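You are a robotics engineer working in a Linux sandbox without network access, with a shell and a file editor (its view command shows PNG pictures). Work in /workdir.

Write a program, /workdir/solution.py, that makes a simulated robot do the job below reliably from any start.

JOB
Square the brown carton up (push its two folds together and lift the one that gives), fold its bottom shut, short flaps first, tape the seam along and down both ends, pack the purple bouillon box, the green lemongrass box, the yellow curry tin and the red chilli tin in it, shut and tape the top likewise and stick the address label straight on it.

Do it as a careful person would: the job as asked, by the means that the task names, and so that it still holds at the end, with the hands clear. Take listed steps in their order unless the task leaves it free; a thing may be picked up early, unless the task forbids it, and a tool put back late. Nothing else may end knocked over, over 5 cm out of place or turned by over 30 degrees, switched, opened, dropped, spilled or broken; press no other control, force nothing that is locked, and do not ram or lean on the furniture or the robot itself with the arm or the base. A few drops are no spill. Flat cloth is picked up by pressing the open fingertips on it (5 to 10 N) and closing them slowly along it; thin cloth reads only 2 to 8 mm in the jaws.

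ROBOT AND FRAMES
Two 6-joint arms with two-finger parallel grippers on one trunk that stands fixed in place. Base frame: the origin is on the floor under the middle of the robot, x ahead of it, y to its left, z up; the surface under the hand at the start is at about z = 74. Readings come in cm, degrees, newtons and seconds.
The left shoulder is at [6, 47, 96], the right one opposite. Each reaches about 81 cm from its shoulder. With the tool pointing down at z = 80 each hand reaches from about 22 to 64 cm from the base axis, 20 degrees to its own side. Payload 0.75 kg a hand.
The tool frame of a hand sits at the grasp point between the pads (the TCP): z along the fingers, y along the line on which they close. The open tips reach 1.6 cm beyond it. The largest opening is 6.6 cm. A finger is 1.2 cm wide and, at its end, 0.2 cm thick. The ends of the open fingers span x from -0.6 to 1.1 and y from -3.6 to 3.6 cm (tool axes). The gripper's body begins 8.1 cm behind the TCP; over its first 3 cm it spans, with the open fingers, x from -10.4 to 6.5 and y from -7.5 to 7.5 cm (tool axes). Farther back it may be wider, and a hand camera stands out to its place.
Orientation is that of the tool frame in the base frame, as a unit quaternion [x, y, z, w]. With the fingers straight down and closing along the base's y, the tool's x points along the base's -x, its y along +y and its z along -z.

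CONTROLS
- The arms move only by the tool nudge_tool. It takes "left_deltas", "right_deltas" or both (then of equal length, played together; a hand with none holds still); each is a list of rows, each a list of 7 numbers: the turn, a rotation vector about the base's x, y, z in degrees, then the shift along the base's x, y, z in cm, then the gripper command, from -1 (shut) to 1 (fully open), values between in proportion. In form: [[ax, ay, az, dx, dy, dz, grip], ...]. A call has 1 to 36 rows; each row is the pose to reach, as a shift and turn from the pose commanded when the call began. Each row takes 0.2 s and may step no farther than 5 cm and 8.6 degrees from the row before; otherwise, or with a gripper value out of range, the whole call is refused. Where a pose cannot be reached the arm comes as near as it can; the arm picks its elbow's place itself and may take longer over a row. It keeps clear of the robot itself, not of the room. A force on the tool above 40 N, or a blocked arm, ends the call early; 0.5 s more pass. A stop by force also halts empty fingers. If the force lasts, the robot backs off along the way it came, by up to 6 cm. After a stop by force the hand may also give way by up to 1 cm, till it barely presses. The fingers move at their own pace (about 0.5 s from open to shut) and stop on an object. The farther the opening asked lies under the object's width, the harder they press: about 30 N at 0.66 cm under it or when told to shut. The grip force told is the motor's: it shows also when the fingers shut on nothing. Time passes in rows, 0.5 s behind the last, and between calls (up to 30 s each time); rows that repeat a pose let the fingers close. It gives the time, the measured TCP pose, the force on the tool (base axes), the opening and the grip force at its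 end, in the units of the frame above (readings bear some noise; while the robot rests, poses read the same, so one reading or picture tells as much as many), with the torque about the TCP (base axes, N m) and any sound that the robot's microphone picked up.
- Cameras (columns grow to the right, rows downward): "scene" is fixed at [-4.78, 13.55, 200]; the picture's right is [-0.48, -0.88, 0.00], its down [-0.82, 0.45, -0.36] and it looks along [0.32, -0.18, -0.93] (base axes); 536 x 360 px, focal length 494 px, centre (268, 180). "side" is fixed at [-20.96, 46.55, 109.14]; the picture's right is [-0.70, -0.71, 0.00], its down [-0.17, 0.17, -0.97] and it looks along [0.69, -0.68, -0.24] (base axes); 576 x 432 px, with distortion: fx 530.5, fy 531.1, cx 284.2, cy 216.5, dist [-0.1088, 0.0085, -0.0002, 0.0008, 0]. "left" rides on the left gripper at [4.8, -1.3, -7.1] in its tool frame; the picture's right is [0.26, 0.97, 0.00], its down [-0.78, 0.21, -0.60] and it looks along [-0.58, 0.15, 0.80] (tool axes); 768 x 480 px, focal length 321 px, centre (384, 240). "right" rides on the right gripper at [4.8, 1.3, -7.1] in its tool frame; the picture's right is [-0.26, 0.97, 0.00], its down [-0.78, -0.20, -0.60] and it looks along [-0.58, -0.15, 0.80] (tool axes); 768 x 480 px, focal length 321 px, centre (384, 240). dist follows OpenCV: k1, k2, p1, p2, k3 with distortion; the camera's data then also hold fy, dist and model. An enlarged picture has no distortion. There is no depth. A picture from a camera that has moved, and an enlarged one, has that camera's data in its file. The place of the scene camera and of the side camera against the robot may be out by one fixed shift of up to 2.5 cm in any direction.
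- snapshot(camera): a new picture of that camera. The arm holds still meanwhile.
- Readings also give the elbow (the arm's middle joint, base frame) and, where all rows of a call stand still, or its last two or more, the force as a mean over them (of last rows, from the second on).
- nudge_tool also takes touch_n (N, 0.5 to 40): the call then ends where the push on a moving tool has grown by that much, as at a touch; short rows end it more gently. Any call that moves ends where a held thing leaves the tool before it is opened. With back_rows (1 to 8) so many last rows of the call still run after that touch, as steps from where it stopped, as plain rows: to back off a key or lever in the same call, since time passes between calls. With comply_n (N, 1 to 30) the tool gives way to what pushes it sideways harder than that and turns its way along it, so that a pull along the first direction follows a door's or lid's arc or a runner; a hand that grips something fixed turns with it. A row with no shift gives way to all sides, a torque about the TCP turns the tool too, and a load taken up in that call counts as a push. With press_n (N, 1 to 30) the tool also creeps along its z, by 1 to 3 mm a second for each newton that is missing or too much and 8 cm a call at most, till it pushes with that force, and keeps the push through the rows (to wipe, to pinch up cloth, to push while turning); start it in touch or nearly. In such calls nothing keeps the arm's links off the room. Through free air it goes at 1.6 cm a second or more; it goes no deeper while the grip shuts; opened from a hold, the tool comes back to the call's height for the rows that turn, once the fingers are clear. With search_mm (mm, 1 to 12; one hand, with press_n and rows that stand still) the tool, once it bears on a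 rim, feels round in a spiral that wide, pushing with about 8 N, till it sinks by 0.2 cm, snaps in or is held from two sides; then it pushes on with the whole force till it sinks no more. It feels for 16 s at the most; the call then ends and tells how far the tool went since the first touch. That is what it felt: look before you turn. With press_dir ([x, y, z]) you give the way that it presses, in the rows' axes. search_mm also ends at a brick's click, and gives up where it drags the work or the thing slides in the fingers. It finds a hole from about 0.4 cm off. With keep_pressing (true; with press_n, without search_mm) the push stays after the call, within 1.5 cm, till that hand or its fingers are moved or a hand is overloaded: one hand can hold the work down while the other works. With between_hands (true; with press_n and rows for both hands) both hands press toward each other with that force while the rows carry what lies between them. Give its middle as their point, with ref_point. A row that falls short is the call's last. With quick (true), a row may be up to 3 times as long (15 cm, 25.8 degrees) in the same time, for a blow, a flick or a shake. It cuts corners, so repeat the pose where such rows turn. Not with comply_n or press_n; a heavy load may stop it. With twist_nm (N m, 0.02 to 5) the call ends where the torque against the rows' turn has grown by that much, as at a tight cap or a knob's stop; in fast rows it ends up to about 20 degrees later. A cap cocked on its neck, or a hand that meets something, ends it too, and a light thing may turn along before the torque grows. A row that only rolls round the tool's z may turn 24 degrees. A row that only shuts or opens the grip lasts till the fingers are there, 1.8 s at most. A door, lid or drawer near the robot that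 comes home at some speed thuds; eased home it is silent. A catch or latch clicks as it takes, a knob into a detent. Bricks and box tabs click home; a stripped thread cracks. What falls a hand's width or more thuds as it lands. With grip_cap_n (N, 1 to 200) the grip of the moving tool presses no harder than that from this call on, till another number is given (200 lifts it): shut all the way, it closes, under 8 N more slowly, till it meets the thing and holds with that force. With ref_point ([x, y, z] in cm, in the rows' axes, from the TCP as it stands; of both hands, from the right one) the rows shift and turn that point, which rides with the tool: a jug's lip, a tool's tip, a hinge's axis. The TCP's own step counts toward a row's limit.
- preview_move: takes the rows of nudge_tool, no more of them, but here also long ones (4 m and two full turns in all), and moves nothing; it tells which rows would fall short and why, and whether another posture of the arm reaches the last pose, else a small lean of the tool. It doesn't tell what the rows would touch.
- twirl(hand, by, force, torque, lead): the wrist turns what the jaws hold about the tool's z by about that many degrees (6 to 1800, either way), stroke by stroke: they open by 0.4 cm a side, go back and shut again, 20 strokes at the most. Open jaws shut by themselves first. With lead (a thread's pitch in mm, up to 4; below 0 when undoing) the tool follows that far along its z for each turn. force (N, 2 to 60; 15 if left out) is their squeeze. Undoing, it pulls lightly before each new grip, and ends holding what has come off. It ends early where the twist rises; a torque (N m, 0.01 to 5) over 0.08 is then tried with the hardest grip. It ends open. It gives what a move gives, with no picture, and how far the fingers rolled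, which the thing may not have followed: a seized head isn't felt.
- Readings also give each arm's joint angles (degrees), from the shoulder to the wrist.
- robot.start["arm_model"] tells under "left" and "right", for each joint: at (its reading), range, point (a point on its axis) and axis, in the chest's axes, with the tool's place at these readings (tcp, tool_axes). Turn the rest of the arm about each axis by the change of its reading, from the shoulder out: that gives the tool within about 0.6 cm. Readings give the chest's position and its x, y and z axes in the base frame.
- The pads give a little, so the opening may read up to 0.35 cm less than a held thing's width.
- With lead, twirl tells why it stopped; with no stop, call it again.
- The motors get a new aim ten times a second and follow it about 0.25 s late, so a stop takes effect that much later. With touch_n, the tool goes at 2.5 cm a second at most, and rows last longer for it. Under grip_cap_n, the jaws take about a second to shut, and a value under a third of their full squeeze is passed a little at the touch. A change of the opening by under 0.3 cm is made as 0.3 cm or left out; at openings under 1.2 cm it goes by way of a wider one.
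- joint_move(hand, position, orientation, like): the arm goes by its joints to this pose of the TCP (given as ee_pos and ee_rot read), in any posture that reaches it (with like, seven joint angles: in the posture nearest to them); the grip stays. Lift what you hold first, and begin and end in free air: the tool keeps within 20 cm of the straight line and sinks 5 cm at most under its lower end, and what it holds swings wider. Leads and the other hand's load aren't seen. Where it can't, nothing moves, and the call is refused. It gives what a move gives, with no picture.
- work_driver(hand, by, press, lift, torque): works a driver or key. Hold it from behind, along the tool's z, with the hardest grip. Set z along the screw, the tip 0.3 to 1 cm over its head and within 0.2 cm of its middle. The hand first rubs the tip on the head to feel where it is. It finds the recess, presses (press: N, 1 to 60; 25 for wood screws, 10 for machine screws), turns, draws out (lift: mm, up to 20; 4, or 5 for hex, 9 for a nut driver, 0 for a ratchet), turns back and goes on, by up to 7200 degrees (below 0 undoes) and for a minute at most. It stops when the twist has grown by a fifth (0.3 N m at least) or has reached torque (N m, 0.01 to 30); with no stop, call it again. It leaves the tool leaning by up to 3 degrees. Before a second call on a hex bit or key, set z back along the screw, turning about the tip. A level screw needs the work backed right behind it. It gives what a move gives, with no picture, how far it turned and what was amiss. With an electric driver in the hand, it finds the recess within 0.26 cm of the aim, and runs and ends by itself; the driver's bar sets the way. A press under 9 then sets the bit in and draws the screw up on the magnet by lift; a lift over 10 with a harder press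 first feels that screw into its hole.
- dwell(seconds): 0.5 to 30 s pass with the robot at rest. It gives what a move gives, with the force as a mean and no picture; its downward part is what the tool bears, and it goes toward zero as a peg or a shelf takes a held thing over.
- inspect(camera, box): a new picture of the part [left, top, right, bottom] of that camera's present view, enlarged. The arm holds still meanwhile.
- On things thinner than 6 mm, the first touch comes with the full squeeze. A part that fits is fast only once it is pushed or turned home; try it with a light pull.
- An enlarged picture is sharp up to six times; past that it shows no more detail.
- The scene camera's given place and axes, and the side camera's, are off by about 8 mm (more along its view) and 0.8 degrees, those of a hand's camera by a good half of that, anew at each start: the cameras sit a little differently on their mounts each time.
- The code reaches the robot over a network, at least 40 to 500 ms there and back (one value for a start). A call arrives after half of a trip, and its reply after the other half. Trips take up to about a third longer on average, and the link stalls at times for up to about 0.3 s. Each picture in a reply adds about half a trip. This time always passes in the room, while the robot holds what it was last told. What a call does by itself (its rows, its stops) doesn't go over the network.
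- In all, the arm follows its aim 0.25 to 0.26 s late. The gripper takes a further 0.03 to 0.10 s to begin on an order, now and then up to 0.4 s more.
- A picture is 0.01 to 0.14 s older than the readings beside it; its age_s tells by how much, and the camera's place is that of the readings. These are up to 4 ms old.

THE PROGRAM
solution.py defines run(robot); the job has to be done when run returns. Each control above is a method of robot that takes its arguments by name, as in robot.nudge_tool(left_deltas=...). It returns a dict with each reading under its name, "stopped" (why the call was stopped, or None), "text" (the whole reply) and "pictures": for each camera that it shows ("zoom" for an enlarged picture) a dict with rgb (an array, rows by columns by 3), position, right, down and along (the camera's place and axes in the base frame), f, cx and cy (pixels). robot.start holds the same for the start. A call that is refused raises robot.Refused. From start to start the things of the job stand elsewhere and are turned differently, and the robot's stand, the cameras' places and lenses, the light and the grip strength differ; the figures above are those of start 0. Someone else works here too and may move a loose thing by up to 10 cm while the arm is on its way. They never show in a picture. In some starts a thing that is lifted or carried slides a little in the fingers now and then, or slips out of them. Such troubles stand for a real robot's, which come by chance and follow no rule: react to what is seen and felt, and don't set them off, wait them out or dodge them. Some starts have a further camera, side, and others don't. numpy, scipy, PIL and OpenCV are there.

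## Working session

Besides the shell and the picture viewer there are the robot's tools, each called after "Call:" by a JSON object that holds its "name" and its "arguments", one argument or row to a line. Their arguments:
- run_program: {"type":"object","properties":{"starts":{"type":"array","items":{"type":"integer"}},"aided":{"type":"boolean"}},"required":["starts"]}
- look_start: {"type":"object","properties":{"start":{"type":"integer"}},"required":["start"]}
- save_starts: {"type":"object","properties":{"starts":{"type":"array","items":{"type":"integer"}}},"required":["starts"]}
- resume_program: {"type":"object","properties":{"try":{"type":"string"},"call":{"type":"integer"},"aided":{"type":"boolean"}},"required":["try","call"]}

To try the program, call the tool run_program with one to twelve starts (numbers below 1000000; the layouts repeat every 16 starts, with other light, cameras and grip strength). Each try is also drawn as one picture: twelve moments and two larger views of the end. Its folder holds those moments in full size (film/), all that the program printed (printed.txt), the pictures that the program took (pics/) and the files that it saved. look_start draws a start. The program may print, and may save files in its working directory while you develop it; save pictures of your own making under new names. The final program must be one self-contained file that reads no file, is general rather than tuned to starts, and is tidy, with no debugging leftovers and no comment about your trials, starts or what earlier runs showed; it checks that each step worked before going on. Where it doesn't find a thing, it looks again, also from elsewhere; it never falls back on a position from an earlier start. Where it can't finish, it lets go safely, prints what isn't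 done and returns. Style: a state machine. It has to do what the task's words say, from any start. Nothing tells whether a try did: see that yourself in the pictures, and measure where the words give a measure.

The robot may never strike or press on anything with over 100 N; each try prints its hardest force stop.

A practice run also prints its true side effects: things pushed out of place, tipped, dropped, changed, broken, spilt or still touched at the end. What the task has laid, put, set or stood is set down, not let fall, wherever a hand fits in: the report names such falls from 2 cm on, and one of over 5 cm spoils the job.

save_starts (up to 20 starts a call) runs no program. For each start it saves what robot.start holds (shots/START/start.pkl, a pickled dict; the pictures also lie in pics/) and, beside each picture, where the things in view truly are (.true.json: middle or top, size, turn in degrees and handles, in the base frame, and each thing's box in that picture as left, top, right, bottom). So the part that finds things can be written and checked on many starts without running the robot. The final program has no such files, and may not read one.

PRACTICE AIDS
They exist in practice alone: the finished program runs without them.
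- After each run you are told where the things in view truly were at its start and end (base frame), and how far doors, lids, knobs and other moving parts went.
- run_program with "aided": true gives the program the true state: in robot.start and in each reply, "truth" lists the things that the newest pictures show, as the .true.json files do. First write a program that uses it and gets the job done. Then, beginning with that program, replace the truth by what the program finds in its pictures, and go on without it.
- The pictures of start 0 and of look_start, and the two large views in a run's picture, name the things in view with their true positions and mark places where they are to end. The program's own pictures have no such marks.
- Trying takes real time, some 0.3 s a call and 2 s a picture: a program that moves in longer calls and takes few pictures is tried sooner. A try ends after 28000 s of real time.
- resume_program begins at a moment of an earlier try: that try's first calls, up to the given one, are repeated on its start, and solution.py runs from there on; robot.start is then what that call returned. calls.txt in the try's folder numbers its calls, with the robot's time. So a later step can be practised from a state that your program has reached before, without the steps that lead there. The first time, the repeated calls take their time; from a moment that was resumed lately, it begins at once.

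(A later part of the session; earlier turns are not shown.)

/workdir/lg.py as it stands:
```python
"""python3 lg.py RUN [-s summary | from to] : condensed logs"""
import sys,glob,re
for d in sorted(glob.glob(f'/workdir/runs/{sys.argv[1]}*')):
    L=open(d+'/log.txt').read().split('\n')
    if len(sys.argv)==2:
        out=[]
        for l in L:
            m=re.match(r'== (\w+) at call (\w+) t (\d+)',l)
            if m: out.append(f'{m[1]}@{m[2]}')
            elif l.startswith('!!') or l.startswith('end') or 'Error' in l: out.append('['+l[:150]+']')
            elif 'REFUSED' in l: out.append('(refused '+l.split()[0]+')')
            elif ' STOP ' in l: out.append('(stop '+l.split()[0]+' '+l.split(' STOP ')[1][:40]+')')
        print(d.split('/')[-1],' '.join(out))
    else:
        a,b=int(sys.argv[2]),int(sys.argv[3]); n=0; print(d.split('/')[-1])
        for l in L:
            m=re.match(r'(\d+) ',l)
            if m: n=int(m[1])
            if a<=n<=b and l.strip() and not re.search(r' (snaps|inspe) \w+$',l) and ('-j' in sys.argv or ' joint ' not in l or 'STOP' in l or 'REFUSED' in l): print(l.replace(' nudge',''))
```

```bash
cd /workdir && cat src/p2_arms.py
```

```text
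# ---------------------------------------------------------------------- arms

LIMITS = np.array([[-175, 175], [-104, 70], [24, 178], [-175, 175], [-105, 126], [-175, 175]], float)
UPPER_ARM, FOREARM, HAND = np.hypot(6, 30), 30.0, 20.0
ELBOW_KINK = np.degrees(np.arctan2(6, 30))
TOOL_AXES = np.column_stack([-Z, Y, X])
PARKED = V(-40, -25, 120, 0, 50, 0)
FURNITURE = [block(np.eye(4), (-50, 150), (-150, 150), (0, TABLE)),
             block(np.eye(4), (-30, 19), (-150, 150), (0, 85)),
             block(np.eye(4), (19, 150), (-150, -56), (0, 83)),
             block(np.eye(4), (19, 150), (36, 150), (0, 83))]


def hand_points(sign, width):
    """Points on the fingers, their rail, the wrist, the camera and its counterpart (tool frame)."""
    fingers = [(sx * (0.55 + 0.33 * d if d < 7 else 2.0), sy * (width / 2 + y), TIP - d)
               for d in (0, 1.5, 3, 4.5, 6.4, 8.5) for sx in (1, -1) for sy in (1, -1)
               for y in (0.07 * max(0, d - 1.5), min(2.6, 0.2 + 0.37 * d))]
    return np.vstack([fingers, grid((-3, 2.7), (-7.5, 7.5), (-11, -8.1), (3, 8, 2)), grid((-3.5, 2), (-2.5, 2.5), (-22, -11), (2, 2, 5)),
                      grid((4.3, 6.5), (-1.3 * sign - 1.2, -1.3 * sign + 1.2), (-9.5, -7)),
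                      grid((-11.5, -5), (-2.3, 2.3), (-14, -9), (4, 3, 2))])


class Arm:
    """One arm. All of its poses and joint angles are true ones: the readings plus the calibrated offsets."""

    def __init__(self, hands, side):
        self.hands, self.side, self.sign = hands, side, 1 if side == 'left' else -1
        self.shoulder = V(6, 47 * self.sign, 96)
        self.base = [block(pose(p=self.shoulder), (-11, 11), (-11, 11), (-30, 14), 11)]
        self.offset = np.zeros(6)
        self.shapes = [hand_points(self.sign, w) for w in range(8)]
        self.held = np.zeros((0, 3))
        self.jaws = OPEN
        # Per big joint: the way it last ran, its sag and dead band, and the doubt about those two.
        self.way = np.zeros(3)
        self.slack = np.array([[0, 0.12], [-0.5, 0.65], [-0.2, 0.38]])
        self.doubt = np.array([np.diag(d) for d in ((0.05, 0.005), (0.2, 0.05), (0.2, 0.03))])

    def read(self, reply):
        self.reading = np.delete(V(*reply[self.side + '_joint angles']), 2)
        self.read_pose = pose(Rotation.from_quat(reply[self.side + '_ee_rot']).as_matrix(), reply[self.side + '_ee_pos'])
        self.force = V(*reply[self.side + '_wrist_force'])
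        self.moment = V(*reply[self.side + '_moment']) * 100
        self.width = reply[self.side + '_grip_width']

    def resume(self):
        """Take the present pose as the commanded one, as the robot does after a stop."""
        self.command, self.goal, self.way = self.read_pose, self.pose, np.zeros(3)

    @property
    def q(self):
        return self.reading + self.offset

    @property
    def pose(self):
        return self.correction(self.reading, self.offset) @ self.read_pose

    @property
    def tip(self):
        return at(self.pose, (0, 0, TIP))

    @property
    def lag(self):
        return self.goal[:3, 3] - self.pose[:3, 3]

    def correction(self, reading, offset):
        return self.forward(reading + offset) @ inv(self.forward(reading))

    def chain(self, q):
        """Tool pose, elbow and wrist."""
        R = turn(Z, -self.sign * q[0]) @ turn(Y, q[1])
        elbow = self.shoulder + R @ V(6, 0, 30)
        R = R @ turn(Y, q[2] - 90)
        wrist = elbow + R[:, 0] * FOREARM
        R = R @ turn(X, -self.sign * q[3]) @ turn(Y, q[4]) @ turn(X, -self.sign * q[5])
        return pose(R @ TOOL_AXES, wrist + R[:, 0] * HAND), elbow, wrist

    def forward(self, q):
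        return self.chain(q)[0]

    def postures(self, T):
        """Both wrist postures for a pose; out of reach the elbow lies beyond its limit."""
        w = T[:3, 3] - HAND * T[:3, 2] - self.shoulder
        d = np.clip(norm(w), 5, UPPER_ARM + FOREARM - 0.02)
        corner = lambda a, b, c: np.degrees(np.arccos((a * a + b * b - c * c) / (2 * a * b)))
        q1 = bearing((w[2], np.hypot(w[0], w[1]))) - corner(UPPER_ARM, d, FOREARM) - ELBOW_KINK
        q2 = 180 - corner(UPPER_ARM, FOREARM, d) + ELBOW_KINK
        R = (turn(Z, bearing(w)) @ turn(Y, q1 + q2 - 90)).T @ T[:3, :3] @ TOOL_AXES.T
        bend = np.degrees(np.arccos(np.clip(R[0, 0], -1, 1)))
        return [V(-self.sign * bearing(w), q1, q2, -self.sign * bearing((-f * R[2, 0], f * R[1, 0])), f * bend,
                  -self.sign * bearing((f * R[0, 2], f * R[0, 1]))) for f in (1, -1)]

    def margin(self, q):
        """Degrees to the nearest joint limit or to the straight wrist."""
        q = q - self.offset
        return min((q - LIMITS[:, 0]).min(), (LIMITS[:, 1] - q).min(), abs(q[4]) - 6)

    def track(self, poses, q):
        """The joint angles that carry on from q through the poses."""
        out = []
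        for T in poses:
            q = q + min((wrap(p - q) for p in self.postures(T)), key=lambda d: np.abs(d).sum())
            out.append(q)
        return out

    def plan(self, path):
        """The margin and the first joint angles of the best posture for a path."""
        poses = dense(path)
        ways = [(min(map(self.margin, self.track(poses, q))), q) for q in self.postures(path[0])]
        return max(ways, key=lambda w: min(w[0], 10) - np.abs(w[1] - self.q).sum() / 200)

    def choose(self, options, path_of):
        """Of several options the one whose path is followed best."""
        def worth(option):
            path = path_of(option)
            margin, q = self.plan(path)
            room = distance(FURNITURE[1:], np.vstack([at(T, self.shapes[-1]) for T in path])).min()
            return min(margin, 12) + 4 * min(room - 1, 0) - np.abs(q - self.q).sum() / 100
        return max(options, key=worth)

    def look_pose(self, eye, target, up):
        """The tool pose that sets the camera at eye, looking at target."""
        R = aim(target - eye, up) @ aim(V(-0.58, 0.15 * self.sign, 0.8), X).T
        return pose(R, eye - R @ V(4.8, -1.3 * self.sign, -7.1))

    def body(self, q, width=None):
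        """Points on the arm and on what it holds, and their radii."""
        T, elbow, wrist = self.chain(q)
        t = np.linspace(0, 1, 8)[:, None]
        links = np.vstack([wrist + t * (elbow - wrist), wrist + t[:3] * (T[:3, 3] - wrist), elbow + t[:5] * (self.shoulder - elbow)])
        hand = np.vstack([self.shapes[int(np.clip(round(self.width if width is None else width), 0, 7))], self.held])
        return np.vstack([at(T, hand), links]), np.r_[np.zeros(len(hand)), np.full(len(links), 3.5)]

    def lead(self, path):
        """Commands that carry the joints through their dead band onto the wanted poses."""
        track, out = self.track([self.goal] + path, self.q), []
        for before, q in zip(track, track[1:]):
            self.way = np.clip(self.way + (q - before)[:3] / 0.08, -1, 1)
            T = self.forward(q - self.offset + np.r_[self.slack[:, 0] + self.slack[:, 1] * self.way, 0, 0, 0])
            last = out[-1] if out else self.command
            out.append(blend(last, T, 1 / max(1, *gap(last, T) / (4.9, 8.4))))
        return out

    def learn(self, before):
        """Update sag and dead band from where a free move came to rest."""
        now = self.postures(self.read_pose)[0]
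        miss = self.postures(self.command)[0] - now
        for j in range(3):
            h = V(1, self.way[j])
            error = miss[j] - h @ self.slack[j]
            if abs(h[1]) == 1 and (self.reading[j] - before[j]) * h[1] > 0.3 and abs(error) < 1.2:
                P = self.doubt[j] + np.diag([0.02, 0.0005])
                gain = P @ h / (h @ P @ h + 0.04)
                self.slack[j] += gain * error
                self.doubt[j] = P - np.outer(gain, h @ P)

    def play(self, path, jaws, **how):
        self.hands.play({self: path}, {self: jaws}, **how)

    def move(self, path, jaws=None, **how):
        self.hands.move({self: path}, {} if jaws is None else {self: jaws}, **how)

    def shift(self, d, **how):
        self.move(shifted(self.goal, d), **how)

    def grip(self, jaws, hold=1, **how):
        self.move(self.goal, jaws, hold=hold, loaded=True, **how)

    def settle(self, T, times=2):
        """Correct the goal until the hand truly stands at T."""
        for _ in range(times):
            error = T[:3, 3] - self.pose[:3, 3]
            if norm(error) > 0.12:
                self.shift(0.8 * error, loaded=True)

    def feel(self, d, most, step=0.35):
        """Step along d until the hand stays behind; gives its pose at the touch."""
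        behind = np.clip(self.lag @ d, -0.2, 0.2)
        for _ in range(int(most / step) + 1):
            last = self.pose[:3, 3]
            self.shift(d * step, loaded=True)
            if (self.pose[:3, 3] - last) @ d < step / 2 and (self.lag @ d - behind > 0.45 or -self.force @ d > 11):
                return self.pose
        raise Trouble('felt nothing where a surface should be')

    def swing(self, q, splits=2):
        """Go to a posture by the joints."""
        T, like = self.forward(q - self.offset), np.insert(q - self.offset, 2, 0)
        try:
            reply = self.hands.call('joint_move', hand=self.side, position=T[:3, 3].tolist(), like=like.tolist(),
                                    orientation=Rotation.from_matrix(T[:3, :3]).as_quat().tolist())
        except self.hands.robot.Refused:
            if not splits:
                raise Trouble('the arm found no way') from None
            for x in ((self.q + q) / 2, q):
                self.swing(x, splits - 1)
            return
        self.resume()
        self.doubt[:, 0, 0] += (0.02, 0.4, 0.2)
        if reply['stopped']:
            raise Trouble(reply['stopped'])
        self.command = T

    def travel(self, q):
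        for x in self.hands.route(self, q):
            self.swing(x)

    def goto(self, path):
        """Go to the first pose of a path, clear of everything, in a posture that can follow the rest."""
        margin, q = self.plan(path)
        if margin < 0:
            raise Trouble(f'out of the {self.side} arm\'s reach')
        self.travel(q)


class Hands:
    """Both arms, and the obstacles that they keep clear of."""

    def __init__(self, robot):
        self.robot, self.obstacles, self.rng = robot, {}, np.random.default_rng(1)
        self.arms = self.left, self.right = Arm(self, 'left'), Arm(self, 'right')
        for arm in self.arms:
            arm.read(robot.start)
            arm.resume()

    def call(self, name, **args):
        reply = getattr(self.robot, name)(**args)
        for arm in self.arms:
            if arm.side + '_ee_pos' in reply:
                arm.read(reply)
        return reply

    def play(self, paths, jaws=None, loaded=False, carrying=False, **options):
        """One row per pose. loaded: the hands bear on something. carrying: losing a held thing is trouble."""
        n = max(map(len, paths.values()))
        padded = lambda rows: (list(rows) + [rows[-1]] * n)[:n]
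        paths = {arm: padded(path) for arm, path in paths.items()}
        jaws = {arm: padded(np.atleast_1d((jaws or {}).get(arm, arm.jaws))) for arm in paths}
        first, restarts, heard = 0, 0, ''
        while first < n:
            last, rows, before = min(n, first + 36), {}, {arm: arm.reading for arm in paths}
            for arm, path in paths.items():
                C, led = arm.command, arm.lead(path[first:last])
                rows[arm.side + '_deltas'] = [
                    np.r_[rotvec(T[:3, :3] @ C[:3, :3].T), T[:3, 3] - C[:3, 3], np.clip(2 * w / OPEN - 1, -1, 1)].tolist()
                    for T, w in zip(led, jaws[arm][first:last])]
                arm.command, arm.goal, arm.jaws = led[-1], path[last - 1], jaws[arm][last - 1]
            reply = self.call('nudge_tool', **rows, **options)
            stopped, heard = reply['stopped'], heard + str(reply.get('heard'))
            for arm in paths:
                if stopped or 'short' in reply['text']:
                    arm.resume()
                elif not loaded:
                    arm.learn(before[arm])
            if stopped:
                if carrying or 'held thing' not in stopped:
                    raise Trouble(stopped)
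                restarts += 1
                if restarts > 2:
                    break
                last = min(range(first, last), key=lambda i: sum(gap(paths[arm][i], arm.pose) @ (1, 0.25) for arm in paths))
            first = last
        self.heard = heard

    def move(self, goals, jaws=None, cm=3.0, deg=6.5, hold=1, **how):
        """Straight through each hand's waypoints, all hands in step."""
        goals = {arm: [arm.goal] + (g if isinstance(g, list) else [g]) for arm, g in goals.items()}
        for arm in jaws or {}:
            goals.setdefault(arm, [arm.goal, arm.goal])
        paths = {arm: [] for arm in goals}
        for i in range(max(map(len, goals.values())) - 1):
            legs = {arm: (g[min(i, len(g) - 1)], g[min(i + 1, len(g) - 1)]) for arm, g in goals.items()}
            n = max(steps_between(A, B, cm, deg) for A, B in legs.values())
            for arm, (A, B) in legs.items():
                paths[arm] += [blend(A, B, (k + 1) / n) for k in range(n)]
        self.play({arm: path + path[-1:] * hold for arm, path in paths.items()}, jaws, **how)

    def blocks(self, skip=()):
        return [b for name, blocks in self.obstacles.items() if name not in skip for b in blocks]

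    def room(self, arm, q, blocks=None, width=None):
        """Clearance of a posture from the furniture, the arm's own base and the blocks (by default all things)."""
        points, radii = arm.body(q, width)
        things = FURNITURE + (self.blocks() if blocks is None else blocks)
        return min((distance(things, points) - radii).min(), distance(arm.base, points[radii == 0]).min())

    def allows(self, arm, path, blocks=None, width=None, room=0.35):
        """Whether an arm can follow a path and has room at its waypoints."""
        if max(norm(T[:3, 3] - HAND * T[:3, 2] - arm.shoulder) for T in path) > UPPER_ARM + FOREARM - 1:
            return False
        margin, q = arm.plan(path)
        return margin > 4 and all(self.room(arm, x, blocks, width) > room for x in arm.track(path, q))

    def route(self, arm, b, want=3.0):
        """Joint waypoints to the posture b that keep clear of everything, the other arm included."""
        other = self.left if arm is self.right else self.right
        peer, peer_radii = (x[::2] for x in other.body(other.q))
        a, rng = arm.q, self.rng

        def room(q):
            points, radii = arm.body(q)
            apart = np.linalg.norm(points[::2, None] - peer, axis=2) - radii[::2, None] - peer_radii
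            return min(self.room(arm, q), apart.min() - 2)

        def clear(p, q, room_p, room_q):
            A, B = arm.forward(p)[:3, 3], arm.forward(q)[:3, 3]
            n = int(np.abs((q - p) * (1, 1, 1, 0.4, 0.5, 0.3)).max() / 3) + 2
            for t in sorted(np.arange(1, n) / n, key=lambda t: abs(t - 0.5)):
                x = p + (q - p) * t
                P = arm.forward(x)[:3, 3]
                if P[2] < min(A[2], B[2]) - 4 or norm(P - A - (B - A) * t) > 16:
                    return False
                if room(x) < min(want, room_p - 0.3 + 8 * t, room_q - 0.3 + 8 * (1 - t)):
                    return False
            return True

        ends = room(a), room(b)
        if clear(a, b, *ends):
            return [b]
        trees = [[a]], [[b]]
        for tree, q, end in zip(trees, (a, b), ends):
            T = arm.forward(q)
            for z in (8, 16) if end < want + 2 else ():
                x = arm.track([shifted(T, (Z + unit(arm.shoulder - T[:3, 3]) / 4) * z)], q)[0]
                if arm.margin(x) > 4 and x[2] > 45 and room(x) > want and clear(q, x, end, 9):
                    tree.append([q, x])
        for k in range(1200):
            x = a + (b - a) * rng.uniform() + rng.normal(0, (14, 12, 14, 20, 20, 20)) * (0.5 + k % 400 / 150) - (8, 12, 0, 0, 0, 0)
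            if arm.margin(x) < 4 or x[2] < 55 or room(x) < want + 0.5:
                continue
            links = []
            for tree, end in zip(trees, ends):
                near = sorted(tree[1:], key=lambda way: np.abs(way[-1] - x).sum())[:3]
                links.append(next((way for way in tree[:1] + near if clear(way[-1], x, end if len(way) == 1 else 9, 9)), None))
            if all(links):
                return links[0][1:] + [x] + links[1][::-1]
            for tree, way in zip(trees, links):
                if way:
                    tree.append(way + [x])
        raise Trouble(f'no free way for the {arm.side} arm')
```

```bash
cd /workdir && cat tl.sh; cat devhook.py | head -150; grep -n '^!!\|^==\|STOP' runs/116_start68/log.txt | head -60
```

```text
#!/bin/bash
# compact log of a run with probes
python3 lg.py $1 ${2:-0} ${3:-9999} | sed 's/truth front.*mid/mid/; s/truth front.*read/mid read/; s/roll:[0-9]*<//; s/] [a-z0-9 ]* read\[/] read[/' | awk '/^      mid/{printf " %s", $0; next}{printf "\n%s", $0}' | tr -s ' ' | cut -c1-${4:-215}; echo


# ---- development hook (not part of the final program)
import sys as _sys, os as _os, pickle as _pk, glob as _glob, re as _re, traceback as _tb, time as _time, builtins as _bi
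np.set_printoptions(precision=1, suppress=True, linewidth=220)
_log = open('log.txt', 'w', buffering=1)
def LOG(*a): _bi.print(*a, file=_log)
def print(*a): LOG('!!', *a); _bi.print(*a)
def _where():
    f, out = _sys._getframe(1), []
    while f:
        s = f.f_locals.get('self')
        if isinstance(s, Bench) and f.f_code.co_name not in ('run', 'g', '<lambda>', '<listcomp>', '<dictcomp>', '<genexpr>'): out.append(f'{f.f_code.co_name}:{f.f_lineno}')
        f = f.f_back
    return '<'.join(out[:1] + out[1:][-1:])
def _drawn(view, solids, colour):
    im = np.ascontiguousarray(view.rgb[..., ::-1]); S = view.local(np.array(solids))
    for uv, W in view.outlines(S).values(): cv2.polylines(im, [np.round(np.clip(uv, -1e5, 1e5) * 8).astype(np.int32)], True, (255, 200, 0), 1, cv2.LINE_AA, 3)
    r = view.rim(S)
    if r:
        st = np.maximum(r[4], .9); f, g, h = find_edges(view.tint(colour), view.hidden(colour), r[2], r[3] * st[:, None], 5); hit = g & (np.abs(f * st / r[4]) < 3)
        for p, a, b in zip(r[2], hit, h):
            if a or not b: cv2.circle(im, tuple(np.round(p).astype(int).tolist()), 2, (0, 255, 0) if a else (0, 0, 255), -1)
    return im
class _Tap:
    def __init__(s, robot): s.robot, s.start, s.Refused, s.n, s.job, s.truth, s.move, s.t, s.fits = robot, robot.start, robot.Refused, 0, None, {}, None, 0, 0
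    def __getattr__(s, name):
        def call(**k):
            s.n += 1
            try: r = getattr(s.robot, name)(**k)
            except s.Refused as e: LOG(s.n, _where(), name, 'REFUSED', str(e)[:200]); s.n -= DEV.get('refused', 0); raise
            s.t = r.get('time_s', s.t)
            if 'right_moment' in r: s.last = r
            if 'truth' in r: s.truth = {t['name']: t for t in r['truth']}
            line = f"{s.n} {s.t:.0f}s {_where()} {name[:5]}"
            if name in ('nudge_tool', 'joint_move', 'dwell'):
                s.move = s.n, r['time_s'], r['right_ee_pos']
                for a in s.job.hands.arms:
                    if a.side + '_deltas' in k or k.get('hand') == a.side:
                        a.read(r)
                        line += f" {a.side[0].upper()}{len(k.get(a.side + '_deltas', []))} tip{a.tip} " + (f"lag{a.lag} a{gap(a.goal, a.pose)[1]:.0f} F{a.force.round()} w{a.width:.2f}" + (f" M{(s.job.box.pose[:3, :3].T @ a.moment).round()}" if ('tape' in _where() or 'exper' in _where()) and a.side == 'right' else '') if name != 'joint_move' else f'q{a.q.round()}')
                text = r['text']; extra = _re.findall(r'(?:heard|sound)[^\n]*', text) + [l for l in text.split('\n') if 'short' in l]
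                line += ''.join(' | ' + x[:200] for x in extra) + (f" STOP {r['stopped']}" if r['stopped'] else '')
            else: line += ' ' + k.get('camera', '')
            LOG(_re.sub(r'\[ +', '[', _re.sub(r' +', ' ', line)).replace('. ', ' ').replace('.]', ']'))
            if name == 'nudge_tool' and _where().split('<')[-1].split(':')[0] in DEV.get('probe', ()):
                cv2.imwrite(f'f{s.n:03d}_probe.jpg', s.inspect(camera='scene', box=[160, 70, 428, 250])['pictures']['zoom']['rgb'][..., ::-1]); LOG('      ' + _true_box() + ''.join(_roller(v) for n, v in s.truth.items() if n == 'red tape gun' and 'tape' in _where()))
            return r
        return call
def _roller(v):
    j, t = _tap.job, _tap.truth; B = j.box.pose @ pose(p=Z * j.box.top)
    out = f" read{at(inv(B), at(j.right.pose @ inv(j.gun_grip), ROLLER))}"
    if 'brown carton' in t and 'brown carton back wall' in t:
        a, b = V(*t['brown carton']['centre']), V(*t['brown carton back wall']['centre']); m = (a + b) / 2
        yaw = t['brown carton']['yaw']; yaw += 180 * (abs(wrap(yaw - j.box.state[2])) > 90)
        _tap.B = pose(turn(Z, yaw), V(m[0], m[1], TABLE + j.box.top))
    if _tap.__dict__.get('B') is not None and v.get('handles'):
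        c, h = at(inv(_tap.B), v['centre']), at(inv(_tap.B), v['handles'][0]); d = unit(c - h); n = unit(np.cross(d, np.cross(-Y, d)))
        x = turn(n, -np.degrees(np.arctan2(1.8, 9.35))) @ d
        out += f" true{c + x * ROLLER[0] + np.cross(n, x) * ROLLER[1]}"
    return out
def _true_box():
    t = _tap.truth
    if 'brown carton' not in t: return ''
    c = t['brown carton']; out = f"truth front{V(*c['centre'])} yaw {c['yaw']} tilt {c['tilt']}"
    if 'brown carton back wall' in t: out += f" mid{(V(*c['centre']) + t['brown carton back wall']['centre']) / 2}"
    return out + ' ' + ' '.join(n.split()[2][0] + f"{v['now']:.0f}" for n, v in sorted(t.items()) if n.startswith('brown carton ') and 'now' in v and ('top' if _tap.job.box and _tap.job.box.upright else 'bottom') in n) + ''.join(f" sq{v['now']:.0f}" for n, v in t.items() if n == 'brown carton left wall')
_fit = Fit.__init__
def _fit2(self, views, colour, model, *a, **k):
    _fit(self, views, colour, model, *a, **k); _tap.fits += 1; tag = f'{_tap.n:03d}_{_tap.fits:03d}'
    line = f'    fit {tag} {colour} share {self.share:.2f} n {self.count}'
    if len(self.x) < 20:
        line += f' x{self.x} sd {np.sqrt(np.trace(self.cov[:2, :2])):.2f}'
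        T = _tap.truth
        if colour == 'tape': S = model(self.x); line += f' roll {S[0].mean(0)} roller {S[1].mean(0)}'
        if colour == 'card': line += '\n      ' + _true_box()
        for n, v in T.items():
            if colour != 'card' and (n.startswith(colour) and 'gun' not in n or colour in ('red', 'tape') and n == 'red tape gun' or colour == 'paper' and 'label' in n) and 'centre' in v: line += f" | {n.split()[-1]} {v['centre']} {v.get('yaw')} t{v.get('tilt')}"
    LOG(_re.sub(r'\[ +', '[', _re.sub(r'(?<=\S) +', ' ', line)))
    if len(self.x) < 20 or self.share < 0.8:
        for i, v in enumerate(views): cv2.imwrite(f'f{tag}_{i}.jpg', _drawn(v, model(self.x), colour), [cv2.IMWRITE_JPEG_QUALITY, 80])
Fit.__init__ = _fit2
_bfit = Box.fit
def _bfit2(self, views, *a, **k):
    before = self.state.copy(); r = _bfit(self, views, *a, **k)
    if _tap.truth:
        _pk.dump(dict(where=_where(), before=before, state=self.state, upright=self.upright, ok=r, truth=_tap.truth, q=[a.q for a in _tap.job.hands.arms], w=[a.width for a in _tap.job.hands.arms],
                  views=[dict(png=cv2.imencode('.png', v.rgb)[1], f=v.f, centre=v.centre, camera=v.camera, name=v.arm.side if v.arm else 'scene', white=_tap.job.eyes.white[v.arm.side if v.arm else 'scene']) for v in views]), open(f'box_{_tap.n:03d}.pkl', 'wb'))
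    return r
Box.fit = _bfit2
_cov = coverage
def coverage(view, points, aside):
    r = _cov(view, points, aside); im = np.ascontiguousarray(view.rgb[..., ::-1]); LOG('    coverage', r)
    for p in view.pixel(points): cv2.circle(im, tuple(np.round(np.clip(p, -1e4, 1e4)).astype(int).tolist()), 1, (255, 0, 0), -1)
    cv2.imwrite(f'f{_tap.n:03d}_cov.jpg', im); return r
class _P(_pk.Pickler):
    def persistent_id(s, o): return 'robot' if o is _tap else o.__name__ if isinstance(o, type) and globals().get(o.__name__) is o else None
class _U(_pk.Unpickler):
    def persistent_load(s, p): return _tap if p == 'robot' else globals()[p]
class _Stop(Exception): pass
def _state(name, f):
    def g(self):
        LOG(f'== {name} at call {_tap.move and _tap.move[0]} t {_tap.t:.0f} cpu {_time.process_time():.0f}')
        if _tap.move:
            with open(f'job_{_tap.move[1]:.1f}_{name}.pkl', 'wb') as h:
                _pk.dump((_tap.move, name), h); o = self.eyes.overview; keep = dict(o.__dict__)
                for k in ('rgb', 'light', 'hue', 'chroma', 'dark'): o.__dict__.pop(k, None)
                _P(h).dump(self); o.__dict__.update(keep)
        if name == DEV.get('stop') or (name, self.done) == DEV.get('stop'): raise _Stop
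        try: return f(self)
        except Trouble:
            LOG('   ', ' '.join(f'{x.name}:{x.lineno}' for x in _tb.extract_tb(_sys.exc_info()[2])[1:])); self.troubled = getattr(self, 'troubled', 0) + 1
            for cam in ('scene', 'left', 'right') if DEV.get('shots', 1) else ():
                cv2.imwrite(f'f{_tap.n + 1:03d}_trouble_{cam}.jpg', (self.eyes.scene(grid((25, 60), (-35, 5), (80, 80))) if cam == 'scene' else self.eyes.hand(getattr(self, cam))).rgb[..., ::-1])
            LOG('      ' + _true_box())
            if self.troubled > DEV.get('troubles', 99): LOG('!!', name, _sys.exc_info()[1]); _bi.print(name, _sys.exc_info()[1]); raise _Stop
            raise
    return g
for _n in DEV_STATES: setattr(Job, _n, _state(_n, getattr(Job, _n)))
def run(robot):
    global _tap
    _tap = _Tap(robot); t = robot.start['time_s']; state = 'survey'
    if t > 0:
        hits = []
        for p in sorted(_glob.glob(f'/workdir/runs/{DEV["src"]}*/job_*.pkl'), key=lambda p: -_os.path.getmtime(p)):
            move, name = _pk.load(open(p, 'rb'))
            if move[0] == DEV['call'] and DEV.get('state', name) == name: hits.append(p)
        h = open(hits[-1], 'rb'); _tap.move, state = _pk.load(h); job = _U(h).load(); _tap.n = _tap.move[0]; job.troubled = 0; LOG('resumed', hits[-1], np.subtract(_tap.move[2], robot.start['right_ee_pos']))
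        for a in job.hands.arms: a.read(robot.start)
        state = DEV.get('then', state); exec(DEV.get('fix', ''), globals(), dict(job=job))
    else: job = Job(_tap)
    _tap.job = job
    try: job.run(state)
    except _Stop: LOG('stopped')
    except Exception: LOG(_tb.format_exc()); _bi.print(_tb.format_exc()[-400:])
    LOG(f'end t {_tap.t:.0f} cpu {_time.process_time():.0f}')
1:== survey at call None t 0 cpu 0
7:== calibrate at call 2 t 5 cpu 1
84:== take_stock at call 62 t 78 cpu 5
103:== make_room at call 62 t 78 cpu 5
132:== make_room at call 88 t 96 cpu 6
145:== stand_up at call 88 t 96 cpu 7
177:== square at call 123 t 145 cpu 7
199:== short_flaps at call 141 t 190 cpu 7
250:== long_flaps at call 174 t 240 cpu 10
297:== fetch_gun at call 211 t 287 cpu 12
309:== hang_gun at call 222 t 308 cpu 12
325:== tape at call 232 t 318 cpu 13
392:!! tape: the tape does not stick to the wall
405:== hold_shut at call 299 t 411 cpu 14
417:== fetch_gun at call 304 t 419 cpu 15
429:== hang_gun at call 315 t 439 cpu 15
445:== tape at call 325 t 450 cpu 15
512:!! tape: the tape does not stick to the wall
525:== hold_shut at call 392 t 543 cpu 17
537:== fetch_gun at call 397 t 551 cpu 17
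549:== hang_gun at call 408 t 571 cpu 18
565:== tape at call 418 t 581 cpu 18
632:!! tape: the tape does not stick to the wall
645:== hold_shut at call 485 t 676 cpu 20
657:== fetch_gun at call 490 t 684 cpu 20
669:== hang_gun at call 501 t 704 cpu 21
685:== tape at call 511 t 714 cpu 21
752:!! tape: the tape does not stick to the wall
765:== hold_shut at call 578 t 807 cpu 23
777:== fetch_gun at call 583 t 816 cpu 23
789:== hang_gun at call 594 t 835 cpu 24
805:== tape at call 604 t 845 cpu 24
878:!! tape: the tape does not stick to the wall
891:== hold_shut at call 676 t 944 cpu 26
903:== fetch_gun at call 681 t 952 cpu 27
915:== hang_gun at call 692 t 972 cpu 27
931:== tape at call 702 t 982 cpu 28
1004:!! tape: the tape does not stick to the wall
1016:== hold_shut at call 773 t 1080 cpu 30
1028:== fetch_gun at call 778 t 1088 cpu 30
1040:== hang_gun at call 789 t 1108 cpu 31
1068:!! Not done: tape its bottom, pack the goods, fold its top, tape its top, stick the label on.
```

```bash
cd /workdir && cat src/p3_vision.py | sed -n 1,280p
```

```text
# -------------------------------------------------------------------- vision

# Colours in the plane of log(R/G) and log(G/B): direction, spread and full strength.
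HUES = dict(card=(58, 20, 0.38), tape=(62, 12, 0.8), yellow=(80, 11, 0.9), green=(125, 25, 0.45),
            red=(8, 20, 0.8), purple=(-64, 28, 0.35))


def table_white(rgb):
    """The colour of the grey table top: the commonest bright tone that is nearly neutral."""
    p = cv2.blur(rgb, (3, 3))[::3, ::3].reshape(-1, 3) + 1.0
    p = p[p.mean(1) >= np.median(p.mean(1))]
    chroma, middle, white = np.log(p[:, :2] / p[:, 1:]), np.zeros(2), np.median(p, 0)
    for radius in (0.35, 0.2, 0.1, 0.06):
        near = np.linalg.norm(chroma - middle, axis=1) < radius
        if near.sum() > 20:
            middle, white = np.median(chroma[near], 0), np.median(p[near], 0)
    return white


def sample(image, uv):
    flat = uv.astype(np.float32).reshape(len(uv), -1, 2)
    return cv2.remap(image, flat[..., 0], flat[..., 1], cv2.INTER_LINEAR).reshape(uv.shape[:-1])


class View:
    """A picture and its camera; colours are taken relative to the table."""

    def __init__(self, picture, white):
        self.rgb, self.f, self.centre = picture['rgb'], picture['f'], V(picture['cx'], picture['cy']) - 0.5
        self.camera = pose(np.column_stack([picture[k] for k in ('right', 'down', 'along')]), picture['position'])
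        self.size = V(*self.rgb.shape[1::-1])
        p = (cv2.GaussianBlur(self.rgb.astype(np.float32), (0, 0), 0.7) / white + 0.03).astype(np.float32)
        a, b = np.log(p[..., 0] / p[..., 1]), np.log(p[..., 1] / p[..., 2])
        self.light, self.hue, self.chroma = p.mean(2), np.degrees(np.arctan2(b, a)), np.hypot(a, b)
        self.dark = self.shade(0.45)

    def shade(self, level):
        return ((self.light < level) & (self.chroma < 0.15) | (self.light < 0.09)).astype(np.float32)

    def hidden(self, colour):
        """Where the dark robot may hide a colour; small things have deep shadows that must not count."""
        return self.dark * 0 if colour == 'paper' else self.dark if colour == 'card' else self.shade(0.22)

    def tint(self, colour):
        """How strongly each pixel shows a colour, from 0 to 1."""
        if colour == 'paper':
            return np.clip((self.light - 0.45) / 0.7, 0, 1) * (self.chroma < 0.2)
        hue, spread, full = HUES[colour]
        strength = np.clip(self.chroma / full * 2 - 1.2, 0, 0.8) / 0.8 if colour == 'tape' else np.clip(self.chroma / full, 0, 1)
        tint = strength * np.clip(2 - np.abs(wrap(self.hue - hue)) / spread, 0, 1)
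        return cv2.morphologyEx(tint, cv2.MORPH_CLOSE, np.ones((5, 5), np.uint8)) if colour in ('purple', 'green') else tint

    def local(self, points):
        return at(inv(self.camera), points)

    def flat(self, points):
        return self.centre + self.f * points[..., :2] / np.maximum(points[..., 2:], 1e-3)

    def pixel(self, points):
        return self.flat(self.local(points))

    def shows(self, points):
        """Which points lie in the picture with no dark part of the robot on them."""
        uv = self.pixel(points)
        return ((uv > 2) & (uv < self.size - 3)).all(-1) & (sample(self.dark, uv) < 0.3)

    def outlines(self, solids):
        """Per convex solid (camera frame): its outline's pixels, and its corners as blends of the solid's."""
        out = {}
        for k, P in enumerate(solids):
            front, eye = P[:, 2] > 0.5, np.eye(len(P))
            W = [eye[i] for i in np.flatnonzero(front)]
            W += [eye[i] + (eye[j] - eye[i]) * (P[i, 2] - 0.5) / (P[i, 2] - P[j, 2])
                  for i in np.flatnonzero(front) for j in np.flatnonzero(~front)]
            if len(W) > 2:
                uv = self.flat(np.array(W) @ P)
                order = cv2.convexHull(uv.astype(np.float32), returnPoints=False)[:, 0]
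                out[k] = uv[order], np.array(W)[order]
        return out

    def rim(self, solids):
        """Points on the solids' common silhouette: solid, blend of its corners, pixel, outward normal, pixels per mm."""
        cover, rows = np.zeros(self.light.shape, np.uint8), []
        for k, (uv, W) in self.outlines(solids).items():
            cv2.fillConvexPoly(cover, np.round(uv * 8).astype(np.int32), 1, cv2.LINE_8, 3)
            depth = W @ solids[k][:, 2]
            for i in range(len(uv)):
                a, d = uv[i - 1], uv[i] - uv[i - 1] + 1e-9
                ends = np.sort([(4 - a) / d, (self.size - 5 - a) / d], axis=0)
                lo, hi = max(0, *ends[0]), min(1, *ends[1])
                n = int(norm(d) * (hi - lo) / max(3, 0.4 * self.f / max(depth[i - 1], depth[i], 12)) + 0.5)
                if n > 0:
                    t = (lo + (hi - lo) * (np.arange(n) + 0.5) / n)[:, None]
                    near = (1 - t) / depth[i - 1] + t / depth[i]
                    s = t / depth[i] / near
                    rows.append((np.full(n, k), W[i - 1] * (1 - s) + W[i] * s, a + t * d,
                                 np.tile(unit([d[1], -d[0]]), (n, 1)), 0.1 * self.f * near[:, 0]))
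        if not rows:
            return None
        which, W, uv, normal, scale = map(np.concatenate, zip(*rows))
        across = np.maximum(scale, 1)[:, None, None] * normal[:, None] * V(2, 4.5, -2.5)[:, None]
        inside = sample(cover.astype(np.float32), uv[:, None] + across)
        keep = (inside[:, :2].max(1) < 0.3) & (inside[:, 2] > 0.5) & (scale < 8)
        return [x[keep] for x in (which, W, uv, normal, scale)] if keep.any() else None


def find_edges(tint, dark, uv, step, reach):
    """After how many steps outward the colour ends, whether it does so against a free background,
    and whether the starting point is hidden."""
    w, rows = max(3, reach // 5), np.arange(len(uv))
    line = uv[:, None] + step[:, None] * np.arange(-reach - w - 1, reach + w + 2)[:, None]
    dark = sample(dark, line)
    colour, shade = (np.cumsum(np.pad(x, ((0, 0), (1, 0))), axis=1) for x in (sample(tint, line), dark))
    drop = (2 * colour[:, w:-w] - colour[:, :-2 * w] - colour[:, 2 * w:]) / w
    blocked = shade[:, 2 * w:] - shade[:, w:-w] > 0.4 * w
    offset = np.arange(drop.shape[1]) - reach - 1.5
    i = np.argmax((drop * ~blocked * np.exp(-0.5 * (offset / reach) ** 2))[:, 1:-1], axis=1) + 1
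    a, b, c = drop[rows, i - 1], drop[rows, i], drop[rows, i + 1]
    good = (b > 0.33) & (b >= a) & (b >= c) & ~blocked[rows, i] & (dark[rows, i + 2 * w] < 0.5)
    return offset[i] + 0.5 * (a - c) / np.minimum(a - 2 * b + c, -1e-3), good, dark[:, reach + w - 2:reach + w + 6].max(1) > 0.5


class Fit:
    """Fits the silhouette of model(x), a list of convex solids, to a colour in some views.

    spread holds the prior deviations, or the covariance, of x; reach is how far the rim is sought, in mm.
    share is the part of the visible rim that was found, count the number of its points."""

    def __init__(self, views, colour, model, start, spread, reach, tolerance=2.5):
        start, spread = np.array(start, float), np.asarray(spread, float)
        self.x, self.cov = start.copy(), spread if spread.ndim == 2 else np.diag(spread ** 2)
        self.share, self.count, prior = 0.0, 0, np.linalg.inv(self.cov)
        images = [(view, view.tint(colour), view.hidden(colour)) for view in views]
        reaches = [reach] + [int(max(5, reach * 0.62 ** k)) for k in range(int(np.log(max(reach, 5) / 5) / 0.478) + 3)]
        for reach in reaches:
            variants = [np.array(model(self.x + d)) for d in np.vstack([0 * start, 0.01 * np.eye(len(start))])]
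            parts = [p for p in (self.measure(*image, variants, reach) for image in images) if p]
            if not parts:
                self.share, self.count = 0.0, 0
                return
            J, found, good, hidden = map(np.concatenate, zip(*parts))
            step = np.zeros(len(start))
            for scale in (1.0, 0.6, 0.4, 0.3):
                weight = good / (1 + ((found - J @ step) / (scale * reach)) ** 2) ** 2 / max(2.0, reach / 3) ** 2
                self.cov = np.linalg.inv(J.T * weight @ J + prior)
                step = self.cov @ (J.T * weight @ found + prior @ (start - self.x))
            self.x += step
            hit = good & (np.abs(found - J @ step) < tolerance)
            self.count, self.share = int(hit.sum()), hit.sum() / max(1, (hit | ~hidden).sum())

    @staticmethod
    def measure(view, tint, dark, variants, reach):
        """Per rim point: its motion with each parameter and its distance to the edge (mm), and find_edges' flags."""
        rim = view.rim(view.local(variants[0]))
        if rim is None:
            return None
        which, W, uv, normal, scale = rim
        stride = np.maximum(scale, 0.9)
        found, good, hidden = find_edges(tint, dark, uv, normal * stride[:, None], reach)
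        across = np.array([np.sum(view.pixel(np.einsum('nk,nkj->nj', W, S[which])) * normal, 1) for S in variants])
        return ((across[1:] - across[0]) / 0.01 / scale).T, found * stride / scale, good, hidden


def search(view, colour, solids, level, region, yaws, around=None):
    """Slide the solids' footprint over a level; gives its best contrast, x, y and yaw in the region (x0, x1, y0, y1)."""
    k = 3.0
    r = int(k * (max(np.linalg.norm(S[:, :2], axis=1).max() for S in list(solids) + (around or [])) + 2))
    xs, ys = (np.arange(lo * k - r, hi * k + r) / k for lo, hi in (region[:2], region[2:]))
    image = sample(view.tint(colour), view.pixel(np.stack(np.meshgrid(xs, ys, [level]), -1)[:, :, 0]))

    def footprint(shapes, yaw):
        mask = np.zeros((2 * r + 1, 2 * r + 1), np.uint8)
        for S in shapes:
            cv2.fillConvexPoly(mask, cv2.convexHull(np.round((S @ turn(Z, yaw).T)[:, :2] * k + r).astype(np.int32)), 1)
        return mask

    best = []
    for yaw in yaws:
        inside = footprint(solids, yaw)
        ring = (footprint(around, yaw) if around else cv2.dilate(inside, cv2.getStructuringElement(cv2.MORPH_ELLIPSE, (11, 11)))) & (1 - inside)
        score = cv2.matchTemplate(image, (inside / inside.sum() - ring / ring.sum()).astype(np.float32), cv2.TM_CCORR)
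        row, column = np.unravel_index(score.argmax(), score.shape)
        best.append((float(score.max()), xs[column + r], ys[row + r], yaw))
    return max(best)


def likeliest(views, colour, model, options):
    """The option whose silhouette covers the most of a colour and the least of anything else."""
    images = [((view.tint(colour) - 0.45) * (1 - view.hidden(colour)))[::2, ::2] for view in views]

    def score(x):
        solids, total = model(x), 0.0
        for view, evidence in zip(views, images):
            cover = np.zeros(evidence.shape, np.uint8)
            for uv, _ in view.outlines(view.local(solids)).values():
                cv2.fillConvexPoly(cover, np.round(uv * 4).astype(np.int32), 1, cv2.LINE_8, 3)
            total += float(np.sum(evidence * cover))
        return total
    return max(options, key=score)


def coverage(view, points, aside):
    """The share of the points that are browner or glossier than the card on both sides; None if too few are visible."""
    seen = points[view.shows(points) & view.shows(points + aside) & view.shows(points - aside)]
    if len(seen) < 0.7 * len(points):
        return None
    more = lambda image: np.minimum(*[sample(image, view.pixel(seen)) - sample(image, view.pixel(seen + d)) for d in (aside, -aside)])
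    return float(np.mean((more(view.chroma) > 0.08) | (more(np.log(view.light)) > 0.2)))


class Eyes:
    """The cameras. errors holds what calibration finds: the scene camera's shift and turn, then for each arm
    its joint offsets and its camera's shift and turn on the mount, then the flat carton's x, y and yaw."""

    def __init__(self, hands):
        self.hands, pictures = hands, hands.robot.start['pictures']
        self.white = {name: table_white(pictures[name]['rgb']) for name in ('scene', 'left', 'right')}
        self.tones = {'left': [], 'right': []}
        self.forget()
        self.overview = self.view(pictures['scene'])

    def forget(self):
        self.errors = np.zeros(33)
        self.doubt = np.diag(np.r_[[1.8] * 3, [0.6] * 3, ([2.0] * 6 + [0.3, 0.3, 0.5] + [0.4] * 3) * 2, 5, 5, 5] ** 2)

    def true_camera(self, view, errors):
        if view.arm is None:
            return nudged(errors, view.given[:3, 3]) @ view.given
        own = errors[6:18] if view.arm.side == 'left' else errors[18:30]
        return view.arm.correction(view.reading, own[:6]) @ view.given @ nudged(own[6:], np.zeros(3))

    def view(self, picture, arm=None):
        view = View(picture, self.white[arm.side if arm else 'scene'])
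        view.given, view.arm, view.reading = view.camera, arm, arm and arm.reading
        view.camera = self.true_camera(view, self.errors)
        return view

    def hand(self, arm, balance=False):
        """A hand camera's picture. balance: it shows much of the table, and serves to learn the table's colour."""
        picture = self.hands.call('snapshot', camera=arm.side)['pictures'][arm.side]
        if balance:
            self.tones[arm.side].append(table_white(picture['rgb']))
            self.white[arm.side] = np.median(self.tones[arm.side], 0)
        return self.view(picture, arm)

    def scene(self, points=None, border=5.0):
        """The scene camera's picture, enlarged on the points if there are any."""
        if points is None:
            return self.view(self.hands.call('snapshot', camera='scene')['pictures']['scene'])
        whole, points = self.overview, np.reshape(points, (-1, 3))
        uv, pad = whole.pixel(points), border * whole.f / whole.local(points)[:, 2].min()
        half = whole.size * np.clip(((np.ptp(uv, axis=0) / 2 + pad) / whole.size).max(), 1 / 12, 0.5)
        middle = np.clip((uv.min(0) + uv.max(0)) / 2, half, whole.size - half)
        box = [int(round(c)) for c in np.r_[middle - half, middle + half]]
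        return self.view(self.hands.call('inspect', camera='scene', box=box)['pictures']['zoom'])

    def calibrate(self, view, solids):
        """Refine the errors from one more picture of the flat carton; tells whether it fitted."""
        def model(x):
            camera = nudged(x[33:], view.camera[:3, 3]) @ self.true_camera(view, x)
            return at(view.camera @ inv(camera) @ on_table(*x[30:33]), solids)
        view.camera = self.true_camera(view, self.errors)
        doubt = np.diag(np.r_[np.zeros(33), [0.08] * 3, [0.15] * 3] ** 2)
        doubt[:33, :33] = self.doubt
        unsure = view.arm is None or np.trace(self.doubt[6:12, 6:12] if view.arm.side == 'left' else self.doubt[18:24, 18:24]) > 12
        fit = Fit([view], 'card', model, np.r_[self.errors, np.zeros(6)], doubt, 70 if unsure else 25)
        if fit.share < 0.7 or fit.count < 60:
            return False
        self.errors, self.doubt = fit.x[:33], fit.cov[:33, :33]
        self.overview.camera = self.true_camera(self.overview, self.errors)
        for arm, offset in zip(self.hands.arms, (self.errors[6:12], self.errors[18:24])):
            arm.offset = offset
            arm.goal = arm.pose
        return True
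```

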